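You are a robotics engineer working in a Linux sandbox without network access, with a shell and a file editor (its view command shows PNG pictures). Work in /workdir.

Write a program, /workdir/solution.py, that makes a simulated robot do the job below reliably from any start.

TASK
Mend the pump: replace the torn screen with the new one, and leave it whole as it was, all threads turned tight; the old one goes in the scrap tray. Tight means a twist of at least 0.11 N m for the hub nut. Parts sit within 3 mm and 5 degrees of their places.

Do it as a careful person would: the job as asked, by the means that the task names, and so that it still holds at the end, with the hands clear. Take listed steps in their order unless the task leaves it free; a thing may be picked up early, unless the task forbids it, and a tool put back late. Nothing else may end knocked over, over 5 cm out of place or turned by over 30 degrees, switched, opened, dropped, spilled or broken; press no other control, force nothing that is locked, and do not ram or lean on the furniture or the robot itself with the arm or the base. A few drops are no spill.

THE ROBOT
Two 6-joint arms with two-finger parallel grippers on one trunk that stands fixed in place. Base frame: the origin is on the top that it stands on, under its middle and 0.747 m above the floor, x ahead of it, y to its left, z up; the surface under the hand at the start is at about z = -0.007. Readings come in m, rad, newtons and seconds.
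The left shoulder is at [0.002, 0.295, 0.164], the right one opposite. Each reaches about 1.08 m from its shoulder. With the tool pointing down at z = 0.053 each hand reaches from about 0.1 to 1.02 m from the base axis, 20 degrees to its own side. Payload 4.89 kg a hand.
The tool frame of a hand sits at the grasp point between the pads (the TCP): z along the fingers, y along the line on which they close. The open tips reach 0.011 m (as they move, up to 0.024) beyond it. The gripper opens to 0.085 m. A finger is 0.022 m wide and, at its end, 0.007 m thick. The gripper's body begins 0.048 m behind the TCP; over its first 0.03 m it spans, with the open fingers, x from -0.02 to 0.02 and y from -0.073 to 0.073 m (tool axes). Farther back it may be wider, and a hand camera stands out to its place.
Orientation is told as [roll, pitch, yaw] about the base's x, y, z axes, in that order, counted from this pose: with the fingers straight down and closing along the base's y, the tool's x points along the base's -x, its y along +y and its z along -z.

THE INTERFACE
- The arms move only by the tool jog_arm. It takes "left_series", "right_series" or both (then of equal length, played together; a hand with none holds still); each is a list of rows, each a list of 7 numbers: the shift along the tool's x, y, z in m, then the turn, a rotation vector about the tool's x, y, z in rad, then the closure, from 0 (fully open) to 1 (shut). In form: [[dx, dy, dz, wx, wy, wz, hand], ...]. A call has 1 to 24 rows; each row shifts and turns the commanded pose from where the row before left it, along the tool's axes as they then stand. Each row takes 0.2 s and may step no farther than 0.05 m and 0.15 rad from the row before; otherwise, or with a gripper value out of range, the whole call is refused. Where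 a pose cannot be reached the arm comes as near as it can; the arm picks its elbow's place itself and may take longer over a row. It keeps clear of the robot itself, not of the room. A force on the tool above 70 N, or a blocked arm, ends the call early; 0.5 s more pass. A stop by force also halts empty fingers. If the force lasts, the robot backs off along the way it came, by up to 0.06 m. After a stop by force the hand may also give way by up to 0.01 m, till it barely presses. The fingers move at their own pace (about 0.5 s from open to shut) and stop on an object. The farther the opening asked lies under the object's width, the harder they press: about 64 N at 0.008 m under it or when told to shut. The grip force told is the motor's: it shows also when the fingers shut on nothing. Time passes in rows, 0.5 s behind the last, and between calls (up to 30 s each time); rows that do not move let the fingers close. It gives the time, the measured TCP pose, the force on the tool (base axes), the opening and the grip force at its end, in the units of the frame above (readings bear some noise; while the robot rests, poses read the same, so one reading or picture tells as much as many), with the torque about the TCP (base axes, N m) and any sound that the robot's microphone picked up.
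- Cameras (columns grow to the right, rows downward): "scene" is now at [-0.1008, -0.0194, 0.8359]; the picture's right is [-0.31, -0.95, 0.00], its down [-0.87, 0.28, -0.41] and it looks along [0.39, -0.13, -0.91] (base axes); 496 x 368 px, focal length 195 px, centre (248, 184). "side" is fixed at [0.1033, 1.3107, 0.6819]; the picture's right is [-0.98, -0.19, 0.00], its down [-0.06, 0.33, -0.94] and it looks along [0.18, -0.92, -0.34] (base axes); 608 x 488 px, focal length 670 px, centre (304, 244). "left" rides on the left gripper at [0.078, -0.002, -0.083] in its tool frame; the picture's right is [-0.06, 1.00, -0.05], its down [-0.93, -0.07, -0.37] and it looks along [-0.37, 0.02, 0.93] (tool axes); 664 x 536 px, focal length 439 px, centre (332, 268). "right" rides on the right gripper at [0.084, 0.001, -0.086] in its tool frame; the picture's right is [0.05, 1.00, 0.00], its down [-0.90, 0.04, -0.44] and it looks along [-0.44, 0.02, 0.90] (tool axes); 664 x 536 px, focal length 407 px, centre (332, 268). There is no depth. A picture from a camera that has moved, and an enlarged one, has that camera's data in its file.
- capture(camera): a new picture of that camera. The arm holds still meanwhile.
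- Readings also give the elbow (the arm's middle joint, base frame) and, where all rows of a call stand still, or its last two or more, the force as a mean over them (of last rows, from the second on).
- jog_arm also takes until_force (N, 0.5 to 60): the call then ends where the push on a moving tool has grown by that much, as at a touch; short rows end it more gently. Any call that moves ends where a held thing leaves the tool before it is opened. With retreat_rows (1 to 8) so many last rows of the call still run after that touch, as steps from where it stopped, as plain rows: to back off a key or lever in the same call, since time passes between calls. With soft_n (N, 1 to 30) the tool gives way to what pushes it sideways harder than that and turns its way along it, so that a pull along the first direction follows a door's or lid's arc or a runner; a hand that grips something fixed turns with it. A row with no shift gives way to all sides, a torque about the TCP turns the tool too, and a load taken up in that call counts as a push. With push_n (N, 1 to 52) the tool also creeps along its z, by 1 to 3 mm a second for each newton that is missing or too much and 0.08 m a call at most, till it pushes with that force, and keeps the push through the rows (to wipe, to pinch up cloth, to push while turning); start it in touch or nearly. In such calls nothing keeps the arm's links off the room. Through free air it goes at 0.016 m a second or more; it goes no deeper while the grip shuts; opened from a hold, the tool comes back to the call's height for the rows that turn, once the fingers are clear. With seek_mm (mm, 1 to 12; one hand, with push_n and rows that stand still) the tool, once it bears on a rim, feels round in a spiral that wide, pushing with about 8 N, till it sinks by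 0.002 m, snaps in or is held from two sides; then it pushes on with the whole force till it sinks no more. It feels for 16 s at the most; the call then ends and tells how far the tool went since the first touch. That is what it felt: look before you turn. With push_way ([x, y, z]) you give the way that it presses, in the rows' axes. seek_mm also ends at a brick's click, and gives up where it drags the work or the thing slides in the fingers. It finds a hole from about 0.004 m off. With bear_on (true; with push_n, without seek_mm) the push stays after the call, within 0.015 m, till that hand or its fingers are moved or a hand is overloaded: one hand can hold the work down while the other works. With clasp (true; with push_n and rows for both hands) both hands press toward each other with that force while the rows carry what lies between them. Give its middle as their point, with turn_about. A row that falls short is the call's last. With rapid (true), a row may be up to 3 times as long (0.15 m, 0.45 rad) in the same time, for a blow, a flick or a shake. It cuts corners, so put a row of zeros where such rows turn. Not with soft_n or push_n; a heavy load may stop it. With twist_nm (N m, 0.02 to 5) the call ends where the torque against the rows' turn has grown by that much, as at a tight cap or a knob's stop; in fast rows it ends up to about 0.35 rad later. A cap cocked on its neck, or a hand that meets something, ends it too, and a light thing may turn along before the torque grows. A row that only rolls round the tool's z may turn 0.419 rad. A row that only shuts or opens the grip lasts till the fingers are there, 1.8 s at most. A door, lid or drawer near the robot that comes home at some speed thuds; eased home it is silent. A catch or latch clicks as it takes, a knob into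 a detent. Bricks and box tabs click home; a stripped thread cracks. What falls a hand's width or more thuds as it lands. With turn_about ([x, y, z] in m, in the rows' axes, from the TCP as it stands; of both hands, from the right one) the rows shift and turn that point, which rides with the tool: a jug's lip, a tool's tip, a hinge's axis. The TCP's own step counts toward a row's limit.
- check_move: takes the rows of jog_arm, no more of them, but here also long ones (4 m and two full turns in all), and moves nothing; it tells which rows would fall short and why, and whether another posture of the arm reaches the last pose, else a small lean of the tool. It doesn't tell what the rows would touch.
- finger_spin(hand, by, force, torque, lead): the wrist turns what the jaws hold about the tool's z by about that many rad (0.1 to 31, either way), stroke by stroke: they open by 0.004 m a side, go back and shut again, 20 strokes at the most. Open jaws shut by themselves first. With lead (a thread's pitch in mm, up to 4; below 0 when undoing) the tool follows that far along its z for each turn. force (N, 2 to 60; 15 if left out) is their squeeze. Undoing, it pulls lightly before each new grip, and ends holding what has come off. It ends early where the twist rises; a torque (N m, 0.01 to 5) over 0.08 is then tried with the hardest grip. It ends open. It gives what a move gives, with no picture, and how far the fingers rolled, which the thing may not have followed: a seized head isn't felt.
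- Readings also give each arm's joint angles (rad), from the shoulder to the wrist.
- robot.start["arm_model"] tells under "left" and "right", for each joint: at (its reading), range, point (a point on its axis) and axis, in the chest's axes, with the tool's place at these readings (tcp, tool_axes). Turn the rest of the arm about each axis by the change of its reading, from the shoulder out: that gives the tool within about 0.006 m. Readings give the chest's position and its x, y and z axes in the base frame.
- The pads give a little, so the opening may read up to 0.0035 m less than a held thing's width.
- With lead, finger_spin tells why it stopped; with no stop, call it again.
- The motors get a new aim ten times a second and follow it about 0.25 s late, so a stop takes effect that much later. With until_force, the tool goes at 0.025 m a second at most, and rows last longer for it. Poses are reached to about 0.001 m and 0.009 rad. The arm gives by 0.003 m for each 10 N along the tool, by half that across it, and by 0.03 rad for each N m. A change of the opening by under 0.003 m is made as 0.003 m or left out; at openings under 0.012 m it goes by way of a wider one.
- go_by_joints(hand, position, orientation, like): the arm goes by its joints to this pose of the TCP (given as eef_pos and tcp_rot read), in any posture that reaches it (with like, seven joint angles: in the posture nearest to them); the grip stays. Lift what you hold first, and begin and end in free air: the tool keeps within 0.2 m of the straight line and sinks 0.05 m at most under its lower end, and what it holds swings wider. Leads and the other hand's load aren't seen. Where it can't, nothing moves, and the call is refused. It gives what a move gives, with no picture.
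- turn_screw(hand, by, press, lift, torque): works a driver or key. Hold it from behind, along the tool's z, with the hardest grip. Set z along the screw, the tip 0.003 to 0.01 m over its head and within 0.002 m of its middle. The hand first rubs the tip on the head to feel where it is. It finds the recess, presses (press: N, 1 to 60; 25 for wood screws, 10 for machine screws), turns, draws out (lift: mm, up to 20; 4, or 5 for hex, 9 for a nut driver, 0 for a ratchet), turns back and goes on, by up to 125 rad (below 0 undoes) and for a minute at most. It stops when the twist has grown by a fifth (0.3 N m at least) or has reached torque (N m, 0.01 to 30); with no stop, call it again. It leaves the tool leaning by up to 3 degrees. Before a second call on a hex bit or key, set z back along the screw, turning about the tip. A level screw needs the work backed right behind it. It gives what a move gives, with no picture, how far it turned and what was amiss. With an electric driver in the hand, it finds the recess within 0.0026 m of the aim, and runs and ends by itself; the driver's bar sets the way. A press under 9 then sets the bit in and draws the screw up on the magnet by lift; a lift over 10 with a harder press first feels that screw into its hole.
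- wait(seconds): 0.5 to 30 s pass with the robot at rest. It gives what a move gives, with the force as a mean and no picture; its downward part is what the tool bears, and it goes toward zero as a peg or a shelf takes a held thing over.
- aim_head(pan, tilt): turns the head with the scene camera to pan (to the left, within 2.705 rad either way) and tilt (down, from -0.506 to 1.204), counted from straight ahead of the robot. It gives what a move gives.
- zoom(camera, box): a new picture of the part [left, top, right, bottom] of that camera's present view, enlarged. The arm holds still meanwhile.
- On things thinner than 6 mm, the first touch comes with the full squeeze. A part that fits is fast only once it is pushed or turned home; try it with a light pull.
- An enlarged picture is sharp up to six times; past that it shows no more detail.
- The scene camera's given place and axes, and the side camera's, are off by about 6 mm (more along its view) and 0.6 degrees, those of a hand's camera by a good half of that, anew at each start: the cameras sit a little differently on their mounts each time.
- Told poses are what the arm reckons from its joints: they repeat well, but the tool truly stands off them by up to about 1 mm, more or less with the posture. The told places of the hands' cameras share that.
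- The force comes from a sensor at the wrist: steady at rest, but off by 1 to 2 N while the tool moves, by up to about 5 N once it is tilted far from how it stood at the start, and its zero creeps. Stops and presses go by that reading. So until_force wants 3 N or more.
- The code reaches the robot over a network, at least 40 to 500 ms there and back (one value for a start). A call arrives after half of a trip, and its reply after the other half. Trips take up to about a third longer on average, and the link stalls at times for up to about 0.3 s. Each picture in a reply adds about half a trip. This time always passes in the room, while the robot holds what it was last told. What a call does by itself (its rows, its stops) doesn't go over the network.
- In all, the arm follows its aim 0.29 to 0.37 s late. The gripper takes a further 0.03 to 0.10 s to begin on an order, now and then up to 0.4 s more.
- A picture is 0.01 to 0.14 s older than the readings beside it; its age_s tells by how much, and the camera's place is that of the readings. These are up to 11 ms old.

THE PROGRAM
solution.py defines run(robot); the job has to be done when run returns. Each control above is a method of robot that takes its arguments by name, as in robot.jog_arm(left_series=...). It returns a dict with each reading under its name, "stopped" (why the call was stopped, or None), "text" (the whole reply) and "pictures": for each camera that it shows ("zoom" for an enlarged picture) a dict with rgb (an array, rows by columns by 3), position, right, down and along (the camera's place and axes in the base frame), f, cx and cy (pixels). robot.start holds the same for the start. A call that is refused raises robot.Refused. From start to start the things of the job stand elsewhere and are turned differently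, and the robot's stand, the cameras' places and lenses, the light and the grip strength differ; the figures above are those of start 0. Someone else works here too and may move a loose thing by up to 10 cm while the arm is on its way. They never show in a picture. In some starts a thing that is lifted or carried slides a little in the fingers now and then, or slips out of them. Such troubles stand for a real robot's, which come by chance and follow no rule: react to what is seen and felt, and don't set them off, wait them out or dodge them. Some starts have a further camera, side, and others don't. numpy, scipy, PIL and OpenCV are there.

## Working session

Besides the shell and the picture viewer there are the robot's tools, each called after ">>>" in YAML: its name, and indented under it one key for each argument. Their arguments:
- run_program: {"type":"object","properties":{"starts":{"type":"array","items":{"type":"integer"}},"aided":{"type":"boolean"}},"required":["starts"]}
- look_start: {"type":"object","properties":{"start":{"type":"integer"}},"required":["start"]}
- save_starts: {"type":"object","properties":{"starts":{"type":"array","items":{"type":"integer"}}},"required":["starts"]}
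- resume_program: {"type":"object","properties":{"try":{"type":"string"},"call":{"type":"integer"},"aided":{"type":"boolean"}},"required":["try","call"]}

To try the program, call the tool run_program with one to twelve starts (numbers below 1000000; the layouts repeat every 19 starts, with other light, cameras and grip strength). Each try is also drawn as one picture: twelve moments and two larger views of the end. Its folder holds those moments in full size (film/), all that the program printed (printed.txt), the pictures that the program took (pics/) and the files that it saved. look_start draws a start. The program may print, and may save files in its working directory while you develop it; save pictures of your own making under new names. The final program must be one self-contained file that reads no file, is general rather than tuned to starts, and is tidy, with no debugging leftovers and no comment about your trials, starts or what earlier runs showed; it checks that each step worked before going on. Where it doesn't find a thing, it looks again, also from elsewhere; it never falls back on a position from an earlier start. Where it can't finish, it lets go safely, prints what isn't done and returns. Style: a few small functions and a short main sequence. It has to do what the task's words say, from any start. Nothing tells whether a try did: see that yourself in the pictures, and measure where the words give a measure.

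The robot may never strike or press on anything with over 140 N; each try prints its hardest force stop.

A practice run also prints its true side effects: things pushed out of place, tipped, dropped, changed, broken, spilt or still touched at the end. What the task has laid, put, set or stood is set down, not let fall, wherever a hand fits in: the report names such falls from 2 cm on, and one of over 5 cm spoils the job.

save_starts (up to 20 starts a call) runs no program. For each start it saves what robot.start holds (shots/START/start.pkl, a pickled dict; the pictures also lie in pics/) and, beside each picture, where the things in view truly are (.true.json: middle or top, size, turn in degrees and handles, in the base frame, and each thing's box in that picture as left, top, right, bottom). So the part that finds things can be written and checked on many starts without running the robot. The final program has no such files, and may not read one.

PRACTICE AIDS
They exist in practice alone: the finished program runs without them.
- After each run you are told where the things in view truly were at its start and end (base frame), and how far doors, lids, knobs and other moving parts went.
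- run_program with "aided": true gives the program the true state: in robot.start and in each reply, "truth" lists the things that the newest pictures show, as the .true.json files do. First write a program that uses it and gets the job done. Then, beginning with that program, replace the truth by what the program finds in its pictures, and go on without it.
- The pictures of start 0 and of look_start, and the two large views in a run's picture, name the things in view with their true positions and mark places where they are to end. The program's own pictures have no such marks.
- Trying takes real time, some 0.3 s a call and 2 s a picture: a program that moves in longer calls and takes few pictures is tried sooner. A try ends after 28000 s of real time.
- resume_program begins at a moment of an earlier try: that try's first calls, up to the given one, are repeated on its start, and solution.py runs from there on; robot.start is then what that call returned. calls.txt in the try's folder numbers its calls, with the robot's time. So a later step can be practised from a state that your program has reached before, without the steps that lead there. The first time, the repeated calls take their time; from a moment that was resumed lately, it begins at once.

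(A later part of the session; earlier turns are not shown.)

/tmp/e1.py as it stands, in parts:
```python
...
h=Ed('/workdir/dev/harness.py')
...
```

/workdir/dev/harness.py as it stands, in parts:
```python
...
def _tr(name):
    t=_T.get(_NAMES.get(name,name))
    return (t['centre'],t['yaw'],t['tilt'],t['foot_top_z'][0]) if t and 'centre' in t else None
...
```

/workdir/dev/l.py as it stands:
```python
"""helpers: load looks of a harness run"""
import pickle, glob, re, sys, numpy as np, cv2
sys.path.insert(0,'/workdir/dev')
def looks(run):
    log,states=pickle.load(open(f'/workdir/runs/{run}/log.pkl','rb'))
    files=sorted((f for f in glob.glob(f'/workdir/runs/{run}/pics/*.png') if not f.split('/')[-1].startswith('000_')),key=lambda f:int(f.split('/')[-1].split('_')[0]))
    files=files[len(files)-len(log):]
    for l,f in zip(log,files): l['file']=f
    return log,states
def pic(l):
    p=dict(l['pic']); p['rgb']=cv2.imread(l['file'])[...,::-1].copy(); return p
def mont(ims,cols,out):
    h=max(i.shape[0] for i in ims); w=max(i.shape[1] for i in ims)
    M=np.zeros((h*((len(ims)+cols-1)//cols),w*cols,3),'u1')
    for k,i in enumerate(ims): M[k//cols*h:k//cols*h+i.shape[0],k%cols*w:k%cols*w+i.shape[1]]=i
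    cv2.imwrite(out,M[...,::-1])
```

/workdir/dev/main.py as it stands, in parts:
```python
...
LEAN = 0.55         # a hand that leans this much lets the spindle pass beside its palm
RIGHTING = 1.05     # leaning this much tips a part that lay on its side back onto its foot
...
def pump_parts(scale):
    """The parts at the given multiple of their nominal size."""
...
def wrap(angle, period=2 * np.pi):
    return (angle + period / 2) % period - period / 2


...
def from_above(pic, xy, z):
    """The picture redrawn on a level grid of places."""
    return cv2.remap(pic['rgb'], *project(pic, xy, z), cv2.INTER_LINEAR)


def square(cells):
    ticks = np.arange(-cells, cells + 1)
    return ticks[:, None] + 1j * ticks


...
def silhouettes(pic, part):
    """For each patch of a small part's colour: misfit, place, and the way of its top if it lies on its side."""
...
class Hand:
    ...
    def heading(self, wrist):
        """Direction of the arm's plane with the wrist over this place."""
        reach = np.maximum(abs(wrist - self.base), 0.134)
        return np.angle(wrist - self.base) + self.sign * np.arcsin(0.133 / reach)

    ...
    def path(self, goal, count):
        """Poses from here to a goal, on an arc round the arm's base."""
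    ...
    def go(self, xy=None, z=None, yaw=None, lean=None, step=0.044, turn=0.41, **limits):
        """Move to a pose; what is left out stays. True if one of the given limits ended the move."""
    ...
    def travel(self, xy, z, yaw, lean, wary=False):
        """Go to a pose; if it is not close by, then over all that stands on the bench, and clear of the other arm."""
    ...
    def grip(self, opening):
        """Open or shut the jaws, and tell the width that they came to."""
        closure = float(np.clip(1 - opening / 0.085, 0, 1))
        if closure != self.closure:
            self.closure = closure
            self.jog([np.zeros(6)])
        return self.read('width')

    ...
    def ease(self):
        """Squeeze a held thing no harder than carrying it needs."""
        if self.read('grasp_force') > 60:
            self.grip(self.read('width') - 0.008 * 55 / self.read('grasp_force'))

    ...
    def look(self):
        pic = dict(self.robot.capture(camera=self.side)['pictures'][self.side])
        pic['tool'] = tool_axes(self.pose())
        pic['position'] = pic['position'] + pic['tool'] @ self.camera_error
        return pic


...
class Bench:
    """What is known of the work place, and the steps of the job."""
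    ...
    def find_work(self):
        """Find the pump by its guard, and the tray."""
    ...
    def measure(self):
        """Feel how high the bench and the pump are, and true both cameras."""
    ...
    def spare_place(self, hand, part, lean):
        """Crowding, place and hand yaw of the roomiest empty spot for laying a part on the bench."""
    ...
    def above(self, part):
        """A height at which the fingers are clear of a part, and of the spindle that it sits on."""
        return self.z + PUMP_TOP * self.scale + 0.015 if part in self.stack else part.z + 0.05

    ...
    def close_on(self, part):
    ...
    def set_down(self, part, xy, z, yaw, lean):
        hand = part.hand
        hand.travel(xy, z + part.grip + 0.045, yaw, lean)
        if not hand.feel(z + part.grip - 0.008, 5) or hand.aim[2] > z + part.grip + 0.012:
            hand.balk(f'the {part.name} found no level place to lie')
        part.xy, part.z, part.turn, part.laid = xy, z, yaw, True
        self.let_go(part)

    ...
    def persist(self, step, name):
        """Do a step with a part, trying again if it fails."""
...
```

```bash
cd /workdir && sed 's/, /,/g' runs/048_start82/printed.txt | cut -c1-200 | head -48; python3 - <<'E'
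import sys; sys.path.insert(0,'dev')
from l import *
log,_=looks('048_start82')
print([l['n'] for l in log])
mont([cv2.resize(pic(l)['rgb'],(442,357)) for l in log[:9]],3,'m.png')
E
```

```text
== call 543 t 912.8 press_on ('cap',)
  let_go 545 cap left None pose [0.3593,0.2192,0.3502,0.002,-0.004,-0.231] F [0.5,-0.3,-0.2] Tz -0.01 w 0.036 0.0 ([0.433,0.143,0.004],-157.0,180,-0.005)
     match 548 cap span 0.17 score 0.65 (0.4358,0.1425) err mm (2.8-0.5j) dz -0.4
     sil 548 cap 1.27 (0.6945,-0.0279) lying 157
     sil 548 cap 1.93 (0.7560,0.3848) lying 135
     sil 548 cap 1.72 (0.7336,0.3745) lying -52
     sil 548 cap 0.80 (0.4363,0.1423) upright
  search 548 cap left True (0.4363,0.1423) toppled 0j ([0.433,0.143,0.004],-157.0,180,-0.005)
  find_fallen 548 cap left None pose [0.3593,0.2192,0.3501,0.002,-0.004,-0.231] F [0.6,-0.2,-0.1] Tz -0.01 w 0.0852 0.0 ([0.433,0.143,0.004],-157.0,180,-0.005)
     match 554 nut span 0.025 score 0.47 (0.1531,0.0995) err mm (0.1+0.5j) dz 0.1
     turn nut 8.4 err -3.1
     match 563 cap span 0.025 score 0.38 (0.4365,0.1441) err mm (3.5+1.1j) dz -0.4
     match 563 cap span 0.025 score 0.87 (0.4335,0.1433) err mm (0.5+0.3j) dz -0.4
    feel 566  left False pose [0.434,0.1433,-0.0037,-0.004,-0.003,0.264] F [0.5,-0.2,0.5] Tz 0.01 w 0.0364 0.1 
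  close_on 567 cap left None pose [0.4339,0.1431,-0.0036,0.003,0.0,0.264] F [0.3,0.2,0.9] Tz 0.01 w 0.02 93.0 ([0.433,0.143,0.005],-157.0,180,-0.005)
  lift 569 cap left None pose [0.4338,0.1437,0.3096,-0.002,0.005,0.264] F [0.5,0.1,-0.9] Tz -0.01 w 0.02 40.7 ([0.433,0.143,0.318],-157.0,179,0.308)
  spare_place 569 cap left cost 0.98 (0.3200,0.2800) 0.91
   !! SLID 570 cap [-13.4,-0.3,8.4,-61.0] tcp z 0.3318
    feel 573  left True pose [0.3202,0.2804,-0.0056,0.002,1.054,0.906] F [0.3,-0.8,1.2] Tz -0.18 w 0.02 40.5 
   !! SLID 574 cap [-2.5,0.1,-4.4,15.0] tcp z 0.0162
  let_go 575 cap left None pose [0.3198,0.2803,0.0445,0.002,1.052,0.906] F [0.4,-0.4,-0.3] Tz -0.16 w 0.036 0.0 ([0.316,0.275,0.005],-113.0,134,-0.01)
  set_down 575 cap left None pose [0.3198,0.2803,0.0445,0.002,1.052,0.906] F [0.4,-0.4,-0.3] Tz -0.16 w 0.036 0.0 ([0.316,0.275,0.005],-113.0,134,-0.01)
  tip_over 575 cap left None pose [0.3198,0.2803,0.0445,0.002,1.052,0.906] F [0.4,-0.4,-0.3] Tz -0.16 w 0.036 0.0 ([0.316,0.275,0.005],-113.0,134,-0.01)
     match 581 cap span 0.025 score 0.37 (0.3149,0.2745) err mm (-1.1-0.5j) dz 4.6
     match 581 cap span 0.025 score 0.32 (0.3179,0.2786) err mm (1.9+3.6j) dz 4.6
     match 584 cap span 0.025 score 0.36 (0.3150,0.2745) err mm (-1-0.5j) dz 4.6
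     match 584 cap span 0.025 score 0.32 (0.3176,0.2779) err mm (1.6+2.9j) dz 4.6
    feel 587  left False pose [0.315,0.274,-0.0039,0.0,0.551,0.92] F [0.6,-0.2,-0.3] Tz -0.07 w 0.036 0.0 
  close_on 588 cap left None pose [0.315,0.274,-0.0038,0.0,0.551,0.92] F [0.5,-0.1,0.1] Tz -0.08 w 0.0204 92.9 ([0.316,0.275,0.005],-113.0,135,-0.01)
  lift 590 cap left None pose [0.3153,0.276,0.3101,-0.002,0.555,0.921] F [0.3,-0.4,-0.4] Tz -0.09 w 0.0204 32.6 ([0.316,0.277,0.319],-113.0,134,0.304)
     match 594 cap span 0.02 score 0.36 (0.1513,0.1046) err mm (-2.7+7.6j) dz 4.3
     match 594 cap span 0.02 score 0.36 (0.1514,0.1046) err mm (-2.6+7.6j) dz 1.3
     match 594 cap span 0.02 score 0.34 (0.1538,0.0981) err mm (-0.2+1.1j) dz -1.7
     match 594 cap span 0.02 score 0.33 (0.1539,0.0978) err mm (-0.1+0.8j) dz -4.7
    feel 595  left True pose [0.1532,0.0985,0.1474,-0.004,0.545,-1.135] F [1.7,0.1,1.7] Tz 0.11 w 0.02 31.8 
  thread_on 595 cap left None pose [0.1532,0.0985,0.1474,-0.004,0.545,-1.135] F [1.7,0.1,1.7] Tz 0.11 w 0.02 31.8 ([0.154,0.097,0.157],130.0,135,0.141)
  let_go 597 cap left None pose [0.1527,0.0988,0.1715,0.004,0.548,-1.122] F [1.2,0.3,0.1] Tz 0.09 w 0.036 0.1 ([0.154,0.097,0.157],130.0,134,0.141)
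  touch 603  left 0.17038851190191567 pose [0.1528,0.0988,0.2,0.0,0.001,-1.126] F [0.4,-0.3,-0.3] Tz 0.01 w 0.0 70.2 
   !! MOVED 606 spindle cap [0.155,0.096,0.156] -> [0.196,0.087,0.065] -29.0 90
cap: the cap does not snap home
  touch 616  left 0.14587704761531745 pose [0.1533,0.099,0.176,-0.002,0.0,-1.135] F [0.9,0.0,0.0] Tz -0.01 w 0.0 69.7 
     match 619 cap span 0.01 score 0.02 (0.1625,0.1036) err mm (-35.5+16.6j) dz 86.0
     match 620 cap span 0.17 score 0.49 (0.2108,0.0682) err mm (12.8-18.8j) dz -56.4
     sil 620 cap 1.93 (0.2089,0.0716) lying 59
  search 620 cap left False (0.1531,0.0995) toppled 0 ([0.198,0.087,0.065],-29.0,90,0.051)
     sil 639 cap 1.87 (0.7113,-0.1143) lying -60
     sil 639 cap 1.93 (0.6310,-0.0124) upright
     sil 639 cap 1.95 (0.5841,0.0451) upright
[548, 554, 563, 581, 584, 594, 619, 620, 623, 625, 627, 629, 632, 634, 636, 638, 641, 643, 645, 647, 650, 652, 654, 656, 659, 661, 663, 665, 668, 670, 672, 674, 677, 679, 681, 683, 686, 688, 690, 692]
```

View /workdir/m.png

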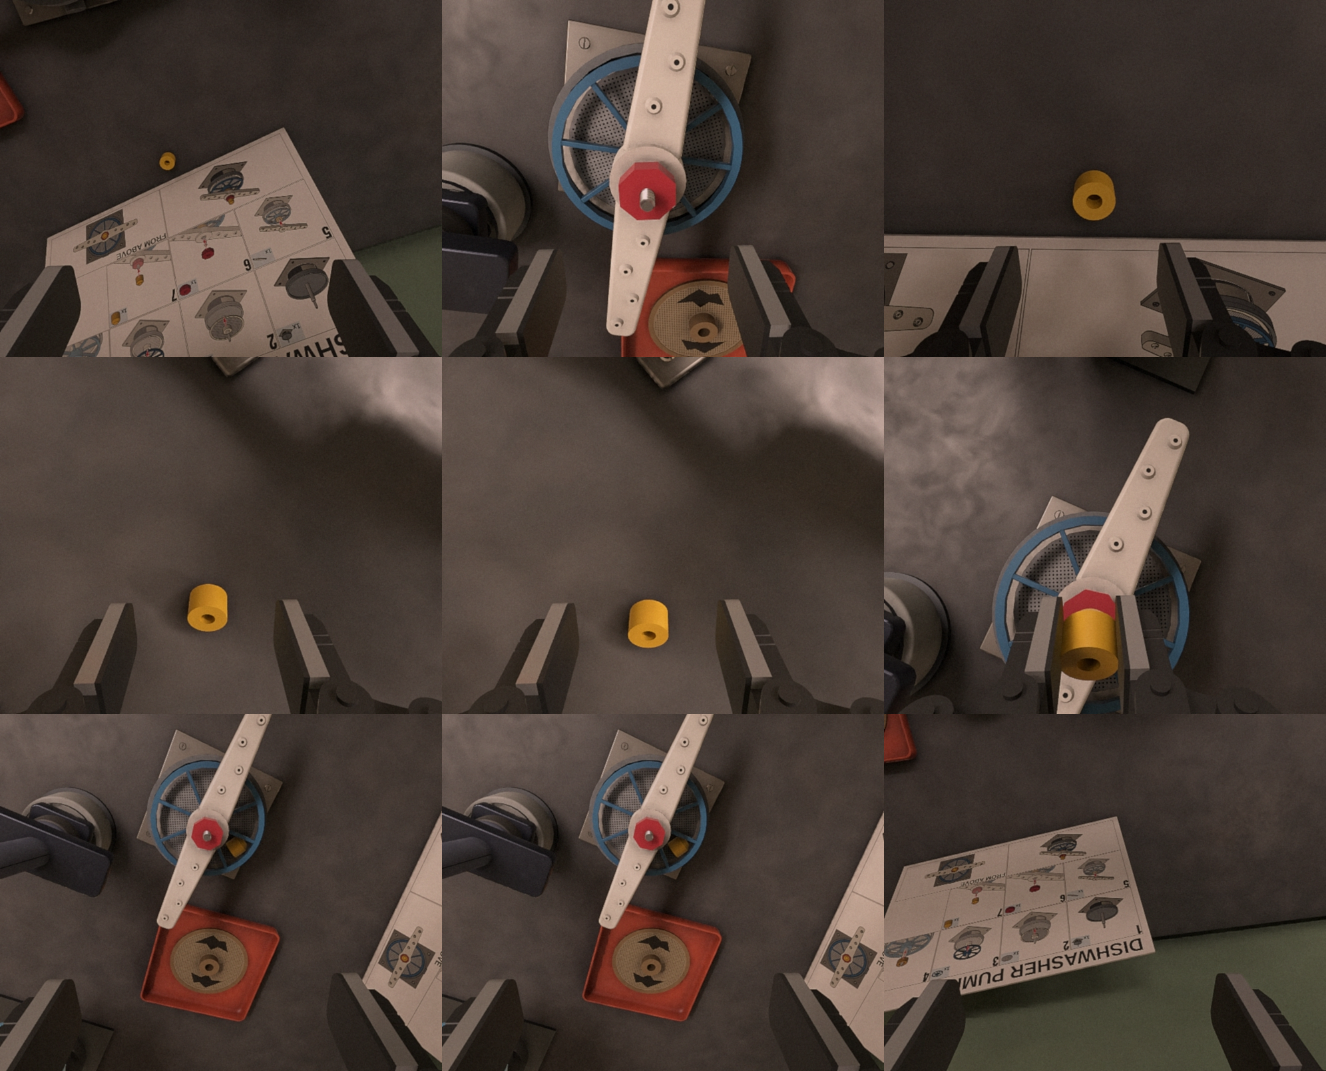

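```bash
cd /workdir && cat > dev/x_states.py <<'E'
def _run(robot):
    b=Bench(robot); b.find_work(); b.measure(); b.persist(b.pull_off,'cap')
    p=b.parts['cap']; h=p.hand
    def views():
        for dy in (0,0.9):
            h.travel(p.xy,b.above(p)+0.03,p.turn+dy*np.sign(h.heading(p.xy)-p.turn+1e-3),LEAN); h.grip(0.085); h.look()
            t=_tr('cap'); p.xy=complex(*t[0][:2]); _LOG[-1]['state']=(t,p.turn,b.z,b.scale)
        print('STATE',t)
    views()
    for lean in (1.15,1.05,0.9):
        h.travel(p.xy,b.above(p),p.turn+(0 if lean==1.15 else 0),0); b.close_on(p); h.ease(); h.go(z=0.06)
        _,xy,yaw=b.spare_place(h,p,RIGHTING); b.set_down(p,xy,b.z,yaw,lean); views()
E
python3 dev/mk.py dev/x_states.py
```

```text
(no output)
```

>>> run_program:
  starts: [61,64,66,69,71,74,77,81]
  aided: true

```text
start 61: the program crashed; ended at 350 s after 174 calls; force stops 0; side effects: the hand isn't clear of wash cap; picture: runs/049_start61/film.png
truly, at the start (base frame, m): pump housing middle [0.192, 0.061, 0.077], turned -74.0 degrees; new screen middle [0.078, 0.261, 0.0], turned -19.0 degrees; filter guard middle [0.191, 0.061, 0.086], turned -74.0 degrees; spray arm middle [0.191, 0.061, 0.122], turned -74.0 degrees; hub nut middle [0.191, 0.061, 0.143], turned -130.0 degrees; spindle cap middle [0.191, 0.061, 0.164], turned -74.0 degrees; torn screen middle [0.191, 0.061, 0.066], turned -74.0 degrees; scrap tray top [0.273, -0.133, -0.005], turned -92.0 degrees; leaflet middle [0.525, 0.204, 0.117], turned -72.0 degrees; soda can middle [0.537, -0.257, 0.052], turned 90.0 degrees
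truly, at the end (base frame, m): pump housing middle [0.192, 0.061, 0.077], turned -74.0 degrees; new screen middle [0.078, 0.261, 0.0], turned -19.0 degrees; filter guard middle [0.191, 0.061, 0.086], turned -74.0 degrees; spray arm middle [0.191, 0.062, 0.122], turned -74.0 degrees; hub nut middle [0.191, 0.061, 0.143], turned -130.0 degrees; spindle cap middle [0.285, 0.527, 0.003], turned -89.0 degrees; torn screen middle [0.191, 0.061, 0.066], turned -74.0 degrees; scrap tray top [0.273, -0.133, -0.005], turned -92.0 degrees; leaflet middle [0.525, 0.204, 0.117], turned -72.0 degrees
                                                                                                                                                                                                                                                                                                                                                                                                                                                                                                                                                                                                                                                                                                                                                                                                                                                                                                                                                                                                     
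Traceback (most recent call last):
  File "solution.py", line 1098, in run
    try: _run(_Robot(robot))
         ~~~~^^^^^^^^^^^^^^^
  File "solution.py", line 1116, in _run
    h.travel(p.xy,b.above(p),p.turn+(0 if lean==1.15 else 0),0); b.close_on(p); h.ease(); h.go(z=0.06)
                                                                 ~~~~~~~~~~^^^
  File "solution.py", line 1071, in g
    t0=_time.process_time(); r=f(s,*a,**k)
                               ~^^^^^^^^^^
  File "solution.py", line 691, in close_on
    if hand.feel(part.z + part.grip) and hand.aim[2] > part.z + part.grip + 0.003:
       ~~~~~~~~~^^^^^^^^^^^^^^^^^^^^
  File "solution.py", line 1071, in g
    t0=_time.process_time(); r=f(s,*a,**k)
                               ~^^^^^^^^^^
  File "solution.py", line 348, in feel
    return self.go(z=z, step=0.005, until_force=force)
           ~~~~~~~^^^^^^^^^^^^^^^^^^^^^^^^^^^^^^^^^^^^
  File "solution.py", line 342, in go
    stopped = self.jog(self.rows_to(goal, step, turn), **limits)
  File "solution.py", line 314, in jog
    self.balk(stop or f'the {self.side} hand cannot reach its goal')
    ~~~~~~~~~^^^^^^^^^^^^^^^^^^^^^^^^^^^^^^^^^^^^^^^^^^^^^^^^^^^^^^^
  File "solution.py", line 294, in balk
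    raise Trouble(why)
<run_path>.Trouble: the left hand cannot reach its goal

start 64: the program ran to its end; ended at 294 s after 184 calls; force stops 0; side effects: none; picture: runs/049_start64/film.png
truly, at the start (base frame, m): pump housing middle [0.225, 0.152, 0.083], turned -100.0 degrees; new screen middle [0.327, 0.367, 0.007], turned 142.0 degrees; filter guard middle [0.224, 0.153, 0.092], turned -100.0 degrees; spray arm middle [0.224, 0.153, 0.128], turned -100.0 degrees; hub nut middle [0.224, 0.153, 0.149], turned 88.0 degrees; spindle cap middle [0.224, 0.153, 0.17], turned -100.0 degrees; torn screen middle [0.224, 0.153, 0.072], turned -100.0 degrees; scrap tray top [0.232, -0.075, 0.002], turned -94.0 degrees; ketchup bottle middle [0.464, -0.083, 0.093], turned -114.0 degrees
truly, at the end (base frame, m): pump housing middle [0.225, 0.152, 0.083], turned -100.0 degrees; new screen middle [0.327, 0.367, 0.007], turned 142.0 degrees; filter guard middle [0.224, 0.153, 0.092], turned -99.0 degrees; spray arm middle [0.224, 0.153, 0.128], turned -100.0 degrees; hub nut middle [0.224, 0.153, 0.149], turned 89.0 degrees; spindle cap middle [0.411, 0.141, 0.009], turned 70.0 degrees; torn screen middle [0.224, 0.153, 0.072], turned -99.0 degrees; scrap tray top [0.232, -0.075, 0.002], turned -94.0 degrees; leaflet middle [0.606, 0.227, 0.124], turned -101.0 degrees; ketchup bottle middle [0.464, -0.083, 0.093], turned -114.0 degrees; scrap tray middle [0.232, -0.075, 0.01], turned -94.0 degrees

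start 66: the program crashed; ended at 243 s after 145 calls; force stops 0; side effects: the hand isn't clear of wash cap; picture: runs/049_start66/film.png
truly, at the start (base frame, m): pump housing middle [0.264, -0.115, 0.084], turned -96.0 degrees; new screen middle [0.274, -0.34, 0.006], turned 175.0 degrees; filter guard middle [0.263, -0.115, 0.093], turned -96.0 degrees; spray arm middle [0.263, -0.115, 0.129], turned -96.0 degrees; hub nut middle [0.263, -0.115, 0.151], turned 63.0 degrees; spindle cap middle [0.263, -0.115, 0.172], turned -96.0 degrees; torn screen middle [0.263, -0.115, 0.073], turned -96.0 degrees; scrap tray top [0.214, 0.14, 0.001], turned -82.0 degrees; leaflet middle [0.552, -0.117, 0.126], turned -66.0 degrees; instant noodle cup middle [0.586, -0.455, 0.047], turned -58.0 degrees
truly, at the end (base frame, m): pump housing middle [0.264, -0.115, 0.084], turned -96.0 degrees; new screen middle [0.274, -0.34, 0.006], turned 175.0 degrees; filter guard middle [0.263, -0.116, 0.093], turned -96.0 degrees; spray arm middle [0.262, -0.116, 0.129], turned -97.0 degrees; hub nut middle [0.263, -0.115, 0.151], turned 62.0 degrees; spindle cap middle [0.288, -0.524, 0.008], turned -119.0 degrees; torn screen middle [0.263, -0.116, 0.073], turned -96.0 degrees; scrap tray top [0.214, 0.14, 0.001], turned -82.0 degrees; instant noodle cup middle [0.586, -0.455, 0.047], turned -58.0 degrees
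                                                                                                                                                                                                                                                                                                                                                                                                                                                                                                                                                                                                                                                                                                                                                                                                                                                                                                                                                                                                    
Traceback (most recent call last):
  File "solution.py", line 1098, in run
    try: _run(_Robot(robot))
         ~~~~^^^^^^^^^^^^^^^
  File "solution.py", line 1116, in _run
    h.travel(p.xy,b.above(p),p.turn+(0 if lean==1.15 else 0),0); b.close_on(p); h.ease(); h.go(z=0.06)
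                                                                 ~~~~~~~~~~^^^
  File "solution.py", line 1071, in g
    t0=_time.process_time(); r=f(s,*a,**k)
                               ~^^^^^^^^^^
  File "solution.py", line 691, in close_on
    if hand.feel(part.z + part.grip) and hand.aim[2] > part.z + part.grip + 0.003:
       ~~~~~~~~~^^^^^^^^^^^^^^^^^^^^
  File "solution.py", line 1071, in g
    t0=_time.process_time(); r=f(s,*a,**k)
                               ~^^^^^^^^^^
  File "solution.py", line 348, in feel
    return self.go(z=z, step=0.005, until_force=force)
           ~~~~~~~^^^^^^^^^^^^^^^^^^^^^^^^^^^^^^^^^^^^
  File "solution.py", line 342, in go
    stopped = self.jog(self.rows_to(goal, step, turn), **limits)
  File "solution.py", line 314, in jog
    self.balk(stop or f'the {self.side} hand cannot reach its goal')
    ~~~~~~~~~^^^^^^^^^^^^^^^^^^^^^^^^^^^^^^^^^^^^^^^^^^^^^^^^^^^^^^^
  File "solution.py", line 294, in balk
    raise Trouble(why)
<run_path>.Trouble: the right hand cannot reach its goal

start 69: the program crashed; ended at 210 s after 124 calls; force stops 0; side effects: none; picture: runs/049_start69/film.png
truly, at the start (base frame, m): pump housing middle [0.292, 0.032, 0.078], turned -106.0 degrees; new screen middle [0.375, 0.31, 0.005], turned -170.0 degrees; filter guard middle [0.291, 0.033, 0.086], turned -106.0 degrees; spray arm middle [0.291, 0.033, 0.121], turned -106.0 degrees; hub nut middle [0.291, 0.033, 0.141], turned -7.0 degrees; spindle cap middle [0.291, 0.033, 0.16], turned -106.0 degrees; torn screen middle [0.291, 0.033, 0.067], turned -106.0 degrees; scrap tray top [0.21, -0.155, 0.0], turned -98.0 degrees; applesauce jar middle [0.444, -0.243, 0.066], turned 64.0 degrees; cereal box middle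 [0.414, -0.492, 0.136], turned -150.0 degrees; leaflet middle [0.579, 0.088, 0.124], turned -97.0 degrees
truly, at the end (base frame, m): pump housing middle [0.292, 0.032, 0.078], turned -106.0 degrees; new screen middle [0.375, 0.31, 0.005], turned -170.0 degrees; filter guard middle [0.291, 0.033, 0.086], turned -106.0 degrees; spray arm middle [0.291, 0.033, 0.121], turned -106.0 degrees; spindle cap middle [0.344, 0.462, 0.006], turned -33.0 degrees; torn screen middle [0.291, 0.033, 0.067], turned -106.0 degrees; cereal box middle [0.414, -0.492, 0.136], turned -150.0 degrees
                                                                                                                                                                                                                                                                                                                                                                                                                                                                                                                                                                                                                                                                                                                                                                                                                                                                                                                                                                                                                                                                                                                                                                                                                                                                                                                                                                                                                                                                                                                                                                                                                                                                                                          
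Traceback (most recent call last):
  File "solution.py", line 1098, in run
    try: _run(_Robot(robot))
         ~~~~^^^^^^^^^^^^^^^
  File "solution.py", line 1116, in _run
    h.travel(p.xy,b.above(p),p.turn+(0 if lean==1.15 else 0),0); b.close_on(p); h.ease(); h.go(z=0.06)
                                                                 ~~~~~~~~~~^^^
  File "solution.py", line 1071, in g
    t0=_time.process_time(); r=f(s,*a,**k)
                               ~^^^^^^^^^^
  File "solution.py", line 695, in close_on
    raise Trouble(f'the jaws did not shut on the {part.name}')
<run_path>.Trouble: the jaws did not shut on the cap

start 71: the program crashed; ended at 238 s after 144 calls; force stops 0; side effects: the hand isn't clear of wash cap; picture: runs/049_start71/film.png
truly, at the start (base frame, m): pump housing middle [0.279, 0.149, 0.079], turned -92.0 degrees; new screen middle [0.293, 0.398, 0.009], turned -100.0 degrees; filter guard middle [0.278, 0.149, 0.088], turned -92.0 degrees; spray arm middle [0.278, 0.149, 0.121], turned -92.0 degrees; hub nut middle [0.278, 0.149, 0.141], turned 165.0 degrees; spindle cap middle [0.278, 0.149, 0.159], turned -92.0 degrees; torn screen middle [0.278, 0.149, 0.069], turned -92.0 degrees; scrap tray top [0.228, -0.136, 0.004], turned -89.0 degrees; water bottle middle [0.474, -0.074, 0.1], turned 178.0 degrees; leaflet middle [0.525, 0.275, 0.127], turned -75.0 degrees
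truly, at the end (base frame, m): pump housing middle [0.279, 0.149, 0.079], turned -92.0 degrees; new screen middle [0.293, 0.398, 0.009], turned -100.0 degrees; filter guard middle [0.278, 0.149, 0.088], turned -92.0 degrees; spray arm middle [0.278, 0.15, 0.121], turned -92.0 degrees; hub nut middle [0.278, 0.149, 0.141], turned 165.0 degrees; spindle cap middle [0.189, 0.613, 0.011], turned 171.0 degrees; torn screen middle [0.278, 0.149, 0.069], turned -92.0 degrees; scrap tray top [0.228, -0.136, 0.004], turned -89.0 degrees
                                                                                                                                                                                                                                                                                                                                                                                                                                                                                                                                                                                                                                                                                                                                                                                                                                                                                                                                                                                                     
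Traceback (most recent call last):
  File "solution.py", line 1098, in run
    try: _run(_Robot(robot))
         ~~~~^^^^^^^^^^^^^^^
  File "solution.py", line 1116, in _run
    h.travel(p.xy,b.above(p),p.turn+(0 if lean==1.15 else 0),0); b.close_on(p); h.ease(); h.go(z=0.06)
                                                                 ~~~~~~~~~~^^^
  File "solution.py", line 1071, in g
    t0=_time.process_time(); r=f(s,*a,**k)
                               ~^^^^^^^^^^
  File "solution.py", line 691, in close_on
    if hand.feel(part.z + part.grip) and hand.aim[2] > part.z + part.grip + 0.003:
       ~~~~~~~~~^^^^^^^^^^^^^^^^^^^^
  File "solution.py", line 1071, in g
    t0=_time.process_time(); r=f(s,*a,**k)
                               ~^^^^^^^^^^
  File "solution.py", line 348, in feel
    return self.go(z=z, step=0.005, until_force=force)
           ~~~~~~~^^^^^^^^^^^^^^^^^^^^^^^^^^^^^^^^^^^^
  File "solution.py", line 342, in go
    stopped = self.jog(self.rows_to(goal, step, turn), **limits)
  File "solution.py", line 314, in jog
    self.balk(stop or f'the {self.side} hand cannot reach its goal')
    ~~~~~~~~~^^^^^^^^^^^^^^^^^^^^^^^^^^^^^^^^^^^^^^^^^^^^^^^^^^^^^^^
  File "solution.py", line 294, in balk
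    raise Trouble(why)
<run_path>.Trouble: the left hand cannot reach its goal

start 74: the program ran to its end; ended at 306 s after 178 calls; force stops 0; side effects: none; picture: runs/049_start74/film.png
truly, at the start (base frame, m): pump housing middle [0.369, 0.107, 0.08], turned -117.0 degrees; new screen middle [0.23, -0.105, 0.004], turned -169.0 degrees; filter guard middle [0.368, 0.107, 0.089], turned -117.0 degrees; spray arm middle [0.368, 0.107, 0.124], turned -117.0 degrees; hub nut middle [0.368, 0.107, 0.146], turned 174.0 degrees; spindle cap middle [0.368, 0.107, 0.166], turned -117.0 degrees; torn screen middle [0.368, 0.107, 0.069], turned -117.0 degrees; scrap tray top [0.259, 0.408, -0.001], turned -85.0 degrees; leaflet middle [0.589, 0.099, 0.123], turned -92.0 degrees; soda can middle [0.575, 0.464, 0.056], turned -2.0 degrees
truly, at the end (base frame, m): pump housing middle [0.369, 0.107, 0.08], turned -117.0 degrees; new screen middle [0.23, -0.105, 0.004], turned -169.0 degrees; filter guard middle [0.368, 0.107, 0.089], turned -117.0 degrees; spray arm middle [0.367, 0.107, 0.124], turned -117.0 degrees; hub nut middle [0.368, 0.107, 0.146], turned 174.0 degrees; spindle cap middle [0.239, 0.62, 0.006], turned -116.0 degrees; torn screen middle [0.368, 0.107, 0.069], turned -117.0 degrees; scrap tray top [0.259, 0.408, -0.001], turned -85.0 degrees; scrap tray middle [0.259, 0.408, 0.007], turned -85.0 degrees; soda can middle [0.575, 0.464, 0.056], turned -2.0 degrees

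start 77: the program crashed; ended at 311 s after 164 calls; force stops 0; side effects: the hand isn't clear of wash cap; picture: runs/049_start77/film.png
truly, at the start (base frame, m): pump housing middle [0.275, 0.004, 0.085], turned 128.0 degrees; new screen middle [0.203, -0.276, 0.008], turned -150.0 degrees; filter guard middle [0.275, 0.005, 0.093], turned 128.0 degrees; spray arm middle [0.275, 0.005, 0.129], turned 128.0 degrees; hub nut middle [0.275, 0.005, 0.151], turned -162.0 degrees; spindle cap middle [0.275, 0.005, 0.171], turned 128.0 degrees; torn screen middle [0.275, 0.005, 0.073], turned 128.0 degrees; scrap tray top [0.124, 0.187, 0.002], turned 94.0 degrees
truly, at the end (base frame, m): pump housing middle [0.275, 0.004, 0.085], turned 128.0 degrees; new screen middle [0.203, -0.276, 0.008], turned -150.0 degrees; filter guard middle [0.275, 0.006, 0.093], turned 128.0 degrees; spray arm middle [0.275, 0.006, 0.129], turned 128.0 degrees; hub nut middle [0.275, 0.005, 0.151], turned -162.0 degrees; spindle cap middle [0.297, 0.384, 0.011], turned -65.0 degrees; torn screen middle [0.275, 0.005, 0.073], turned 128.0 degrees; scrap tray top [0.124, 0.187, 0.002], turned 94.0 degrees; scrap tray middle [0.124, 0.187, 0.011], turned 94.0 degrees
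                                                                                                                                                                                                                                                                                                                                                                                                                                                                                                                                                                                                                                                                                                                                                                                                                                                                                                                                                                                                     
Traceback (most recent call last):
  File "solution.py", line 1098, in run
    try: _run(_Robot(robot))
         ~~~~^^^^^^^^^^^^^^^
  File "solution.py", line 1116, in _run
    h.travel(p.xy,b.above(p),p.turn+(0 if lean==1.15 else 0),0); b.close_on(p); h.ease(); h.go(z=0.06)
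                                                                 ~~~~~~~~~~^^^
  File "solution.py", line 1071, in g
    t0=_time.process_time(); r=f(s,*a,**k)
                               ~^^^^^^^^^^
  File "solution.py", line 691, in close_on
    if hand.feel(part.z + part.grip) and hand.aim[2] > part.z + part.grip + 0.003:
       ~~~~~~~~~^^^^^^^^^^^^^^^^^^^^
  File "solution.py", line 1071, in g
    t0=_time.process_time(); r=f(s,*a,**k)
                               ~^^^^^^^^^^
  File "solution.py", line 348, in feel
    return self.go(z=z, step=0.005, until_force=force)
           ~~~~~~~^^^^^^^^^^^^^^^^^^^^^^^^^^^^^^^^^^^^
  File "solution.py", line 342, in go
    stopped = self.jog(self.rows_to(goal, step, turn), **limits)
  File "solution.py", line 314, in jog
    self.balk(stop or f'the {self.side} hand cannot reach its goal')
    ~~~~~~~~~^^^^^^^^^^^^^^^^^^^^^^^^^^^^^^^^^^^^^^^^^^^^^^^^^^^^^^^
  File "solution.py", line 294, in balk
    raise Trouble(why)
<run_path>.Trouble: the left hand cannot reach its goal

start 81: the program crashed; ended at 177 s after 110 calls; force stops 0; side effects: none; picture: runs/049_start81/film.png
truly, at the start (base frame, m): pump housing middle [0.289, 0.062, 0.076], turned -82.0 degrees; new screen middle [0.262, 0.293, 0.007], turned 145.0 degrees; filter guard middle [0.288, 0.062, 0.084], turned -82.0 degrees; spray arm middle [0.288, 0.062, 0.116], turned -82.0 degrees; hub nut middle [0.288, 0.062, 0.134], turned 9.0 degrees; spindle cap middle [0.288, 0.062, 0.154], turned -82.0 degrees; torn screen middle [0.288, 0.062, 0.066], turned -82.0 degrees; scrap tray top [0.181, -0.212, 0.002], turned -90.0 degrees; soda can middle [0.562, 0.424, 0.059], turned 76.0 degrees; leaflet middle [0.526, 0.04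, 0.125], turned -80.0 degrees; honey jar middle [0.322, 0.482, 0.046], turned 118.0 degrees
truly, at the end (base frame, m): pump housing middle [0.289, 0.062, 0.076], turned -82.0 degrees; new screen middle [0.262, 0.293, 0.007], turned 145.0 degrees; filter guard middle [0.288, 0.062, 0.084], turned -82.0 degrees; spray arm middle [0.288, 0.062, 0.116], turned -82.0 degrees; hub nut middle [0.288, 0.062, 0.134], turned 9.0 degrees; spindle cap middle [0.511, 0.571, 0.008], turned -25.0 degrees; torn screen middle [0.288, 0.062, 0.066], turned -82.0 degrees; scrap tray top [0.181, -0.212, 0.002], turned -90.0 degrees; soda can middle [0.562, 0.424, 0.059], turned 76.0 degrees; honey jar middle [0.322, 0.482, 0.046], turned 118.0 degrees
                                                                                                                                                                                                                                                                                                                                                                                                                                                                                                                                                                                                                                                                                                                                                                                                                                                                                                                                                                                                                                                                                                                                                                                                                                                                              
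Traceback (most recent call last):
  File "solution.py", line 1098, in run
    try: _run(_Robot(robot))
         ~~~~^^^^^^^^^^^^^^^
  File "solution.py", line 1114, in _run
    views()
    ~~~~~^^
  File "solution.py", line 1111, in views
    h.travel(p.xy,b.above(p)+0.03,p.turn+dy*np.sign(h.heading(p.xy)-p.turn+1e-3),LEAN); h.grip(0.085); h.look()
    ~~~~~~~~^^^^^^^^^^^^^^^^^^^^^^^^^^^^^^^^^^^^^^^^^^^^^^^^^^^^^^^^^^^^^^^^^^^^^^^^^^
  File "solution.py", line 367, in travel
    self.go(xy, max(z, TRAVEL), yaw, lean)
    ~~~~~~~^^^^^^^^^^^^^^^^^^^^^^^^^^^^^^^
  File "solution.py", line 342, in go
    stopped = self.jog(self.rows_to(goal, step, turn), **limits)
  File "solution.py", line 314, in jog
    self.balk(stop or f'the {self.side} hand cannot reach its goal')
    ~~~~~~~~~^^^^^^^^^^^^^^^^^^^^^^^^^^^^^^^^^^^^^^^^^^^^^^^^^^^^^^^
  File "solution.py", line 294, in balk
    raise Trouble(why)
<run_path>.Trouble: stopped in row 4 (left hand): the arm was blocked (hand on something outside); the commanded pose is now the measured one
```

```bash
cd /workdir && cat > dev/t_bore.py <<'E'
import sys,glob; sys.path.insert(0,'dev')
from l import *; from main import *
ims=[]
for d in sorted(sum([glob.glob(f'runs/{r}_start*') for r in sys.argv[1:]],[])):
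    log,_=looks(d.split('/')[1])
    for l in log:
        if 'state' not in l: continue
        t,turn,z,sc=l['state']; p=pic(l); cap=pump_parts(sc)['cap']; cap.z=z; xy=complex(*t[0][:2])
        fits=[f for f in silhouettes(p,cap) if abs(f[1]-xy)<0.02]
        f=min(fits,key=lambda f:f[0]) if fits else (9,xy,0); cap.xy=f[1]
        round_=0.0005*square(40); v=from_above(p,cap.xy+round_,z+cap.height)
        tone=cv2.blur(v[...,0],(3,3)); ratio=tone/ndimage.grey_closing(tone,footprint=abs(square(10))<=10).astype(float)
        inside=abs(round_)<0.8*cap.radius
        dark=(ratio<0.8)&inside; off=round_[dark].mean() if dark.any() else 0
        print(d[9:],l['n'],'tilt',t[2],'misfit %.2f'%(f[0]*1e3),'err %.1f'%(abs(f[1]-xy)*1e3),'way',f[2] and round(np.degrees(wrap(np.angle(f[2])-turn))),'| minratio %.2f'%np.percentile(ratio[inside],4),'n',dark.sum(),'off %.1f'%(abs(off)*1e3),round(np.degrees(wrap(np.angle(-off)-turn))))
        ims.append(cv2.resize(v,(162,162)))
mont(ims,8,'m.png')
E
python3 dev/t_bore.py 049
```

```text
start61 112 tilt 0 misfit 0.29 err 0.4 way 0j | minratio 0.95 n 0 off 0.0 -27
start61 117 tilt 0 misfit 0.29 err 0.2 way 0j | minratio 0.95 n 0 off 0.0 -27
start61 138 tilt 90 misfit 0.50 err 0.3 way -3 | minratio 0.96 n 0 off 0.0 -26
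start61 143 tilt 90 misfit 0.49 err 0.8 way -3 | minratio 0.95 n 0 off 0.0 -26
start61 164 tilt 134 misfit 1.27 err 1.4 way -3 | minratio 0.51 n 137 off 6.7 -5
start61 168 tilt 134 misfit 1.33 err 1.2 way -3 | minratio 0.47 n 144 off 6.8 -5
start64 109 tilt 0 misfit 0.20 err 0.3 way 0j | minratio 0.95 n 0 off 0.0 20
start64 113 tilt 0 misfit 0.28 err 0.6 way 0j | minratio 0.95 n 0 off 0.0 20
start64 133 tilt 90 misfit 0.50 err 0.5 way 1 | minratio 0.94 n 0 off 0.0 99
start64 137 tilt 90 misfit 0.52 err 0.9 way 1 | minratio 0.98 n 0 off 0.0 99
start64 157 tilt 134 misfit 1.28 err 1.1 way 1 | minratio 0.41 n 150 off 6.8 1
start64 162 tilt 134 misfit 1.32 err 0.6 way -6 | minratio 0.42 n 148 off 6.7 -1
start64 179 tilt 180 misfit 0.35 err 0.7 way 0j | minratio 0.13 n 278 off 0.7 15
start64 184 tilt 180 misfit 0.32 err 0.4 way 0j | minratio 0.16 n 268 off 0.8 61
start66 110 tilt 0 misfit 0.27 err 1.0 way 0j | minratio 0.97 n 0 off 0.0 14
start66 114 tilt 0 misfit 0.31 err 0.9 way 0j | minratio 0.96 n 0 off 0.0 14
start66 134 tilt 90 misfit 0.44 err 1.0 way -4 | minratio 0.99 n 0 off 0.0 26
start66 139 tilt 90 misfit 0.43 err 0.8 way -4 | minratio 0.98 n 0 off 0.0 26
start69 112 tilt 0 misfit 0.25 err 0.7 way 0j | minratio 0.95 n 0 off 0.0 -14
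start69 116 tilt 0 misfit 0.24 err 1.0 way 0j | minratio 0.95 n 0 off 0.0 -14
start71 110 tilt 0 misfit 0.22 err 1.7 way 0j | minratio 0.93 n 0 off 0.0 -34
start71 114 tilt 0 misfit 0.27 err 1.4 way 0j | minratio 0.93 n 0 off 0.0 -34
start71 134 tilt 134 misfit 1.16 err 2.2 way 9 | minratio 0.40 n 142 off 6.0 9
start71 138 tilt 134 misfit 1.17 err 2.3 way 9 | minratio 0.39 n 137 off 6.1 6
start74 104 tilt 0 misfit 0.27 err 0.2 way 0j | minratio 0.94 n 0 off 0.0 -26
start74 109 tilt 0 misfit 0.31 err 0.5 way 0j | minratio 0.94 n 0 off 0.0 -26
start74 129 tilt 90 misfit 0.49 err 0.9 way 9 | minratio 0.98 n 0 off 0.0 -6
start74 133 tilt 90 misfit 0.49 err 0.5 way 9 | minratio 0.97 n 0 off 0.0 -6
start74 152 tilt 180 misfit 0.37 err 1.3 way 0j | minratio 0.23 n 248 off 1.1 -11
start74 157 tilt 180 misfit 0.42 err 1.5 way 0j | minratio 0.25 n 257 off 0.8 31
start74 174 tilt 180 misfit 0.35 err 0.2 way 0j | minratio 0.20 n 267 off 0.6 -8
start74 178 tilt 180 misfit 0.43 err 0.9 way 0j | minratio 0.23 n 257 off 0.9 26
start77 109 tilt 0 misfit 0.27 err 1.0 way 0j | minratio 0.93 n 0 off 0.0 27
start77 113 tilt 0 misfit 0.33 err 1.1 way 0j | minratio 0.93 n 0 off 0.0 27
start77 133 tilt 180 misfit 0.41 err 0.7 way 0j | minratio 0.21 n 275 off 0.4 -29
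start77 137 tilt 180 misfit 0.38 err 0.9 way 0j | minratio 0.17 n 278 off 0.3 52
start77 155 tilt 134 misfit 1.26 err 1.7 way 177 | minratio 0.41 n 130 off 7.1 180
start77 159 tilt 134 misfit 1.23 err 1.5 way -175 | minratio 0.37 n 133 off 7.1 -178
```

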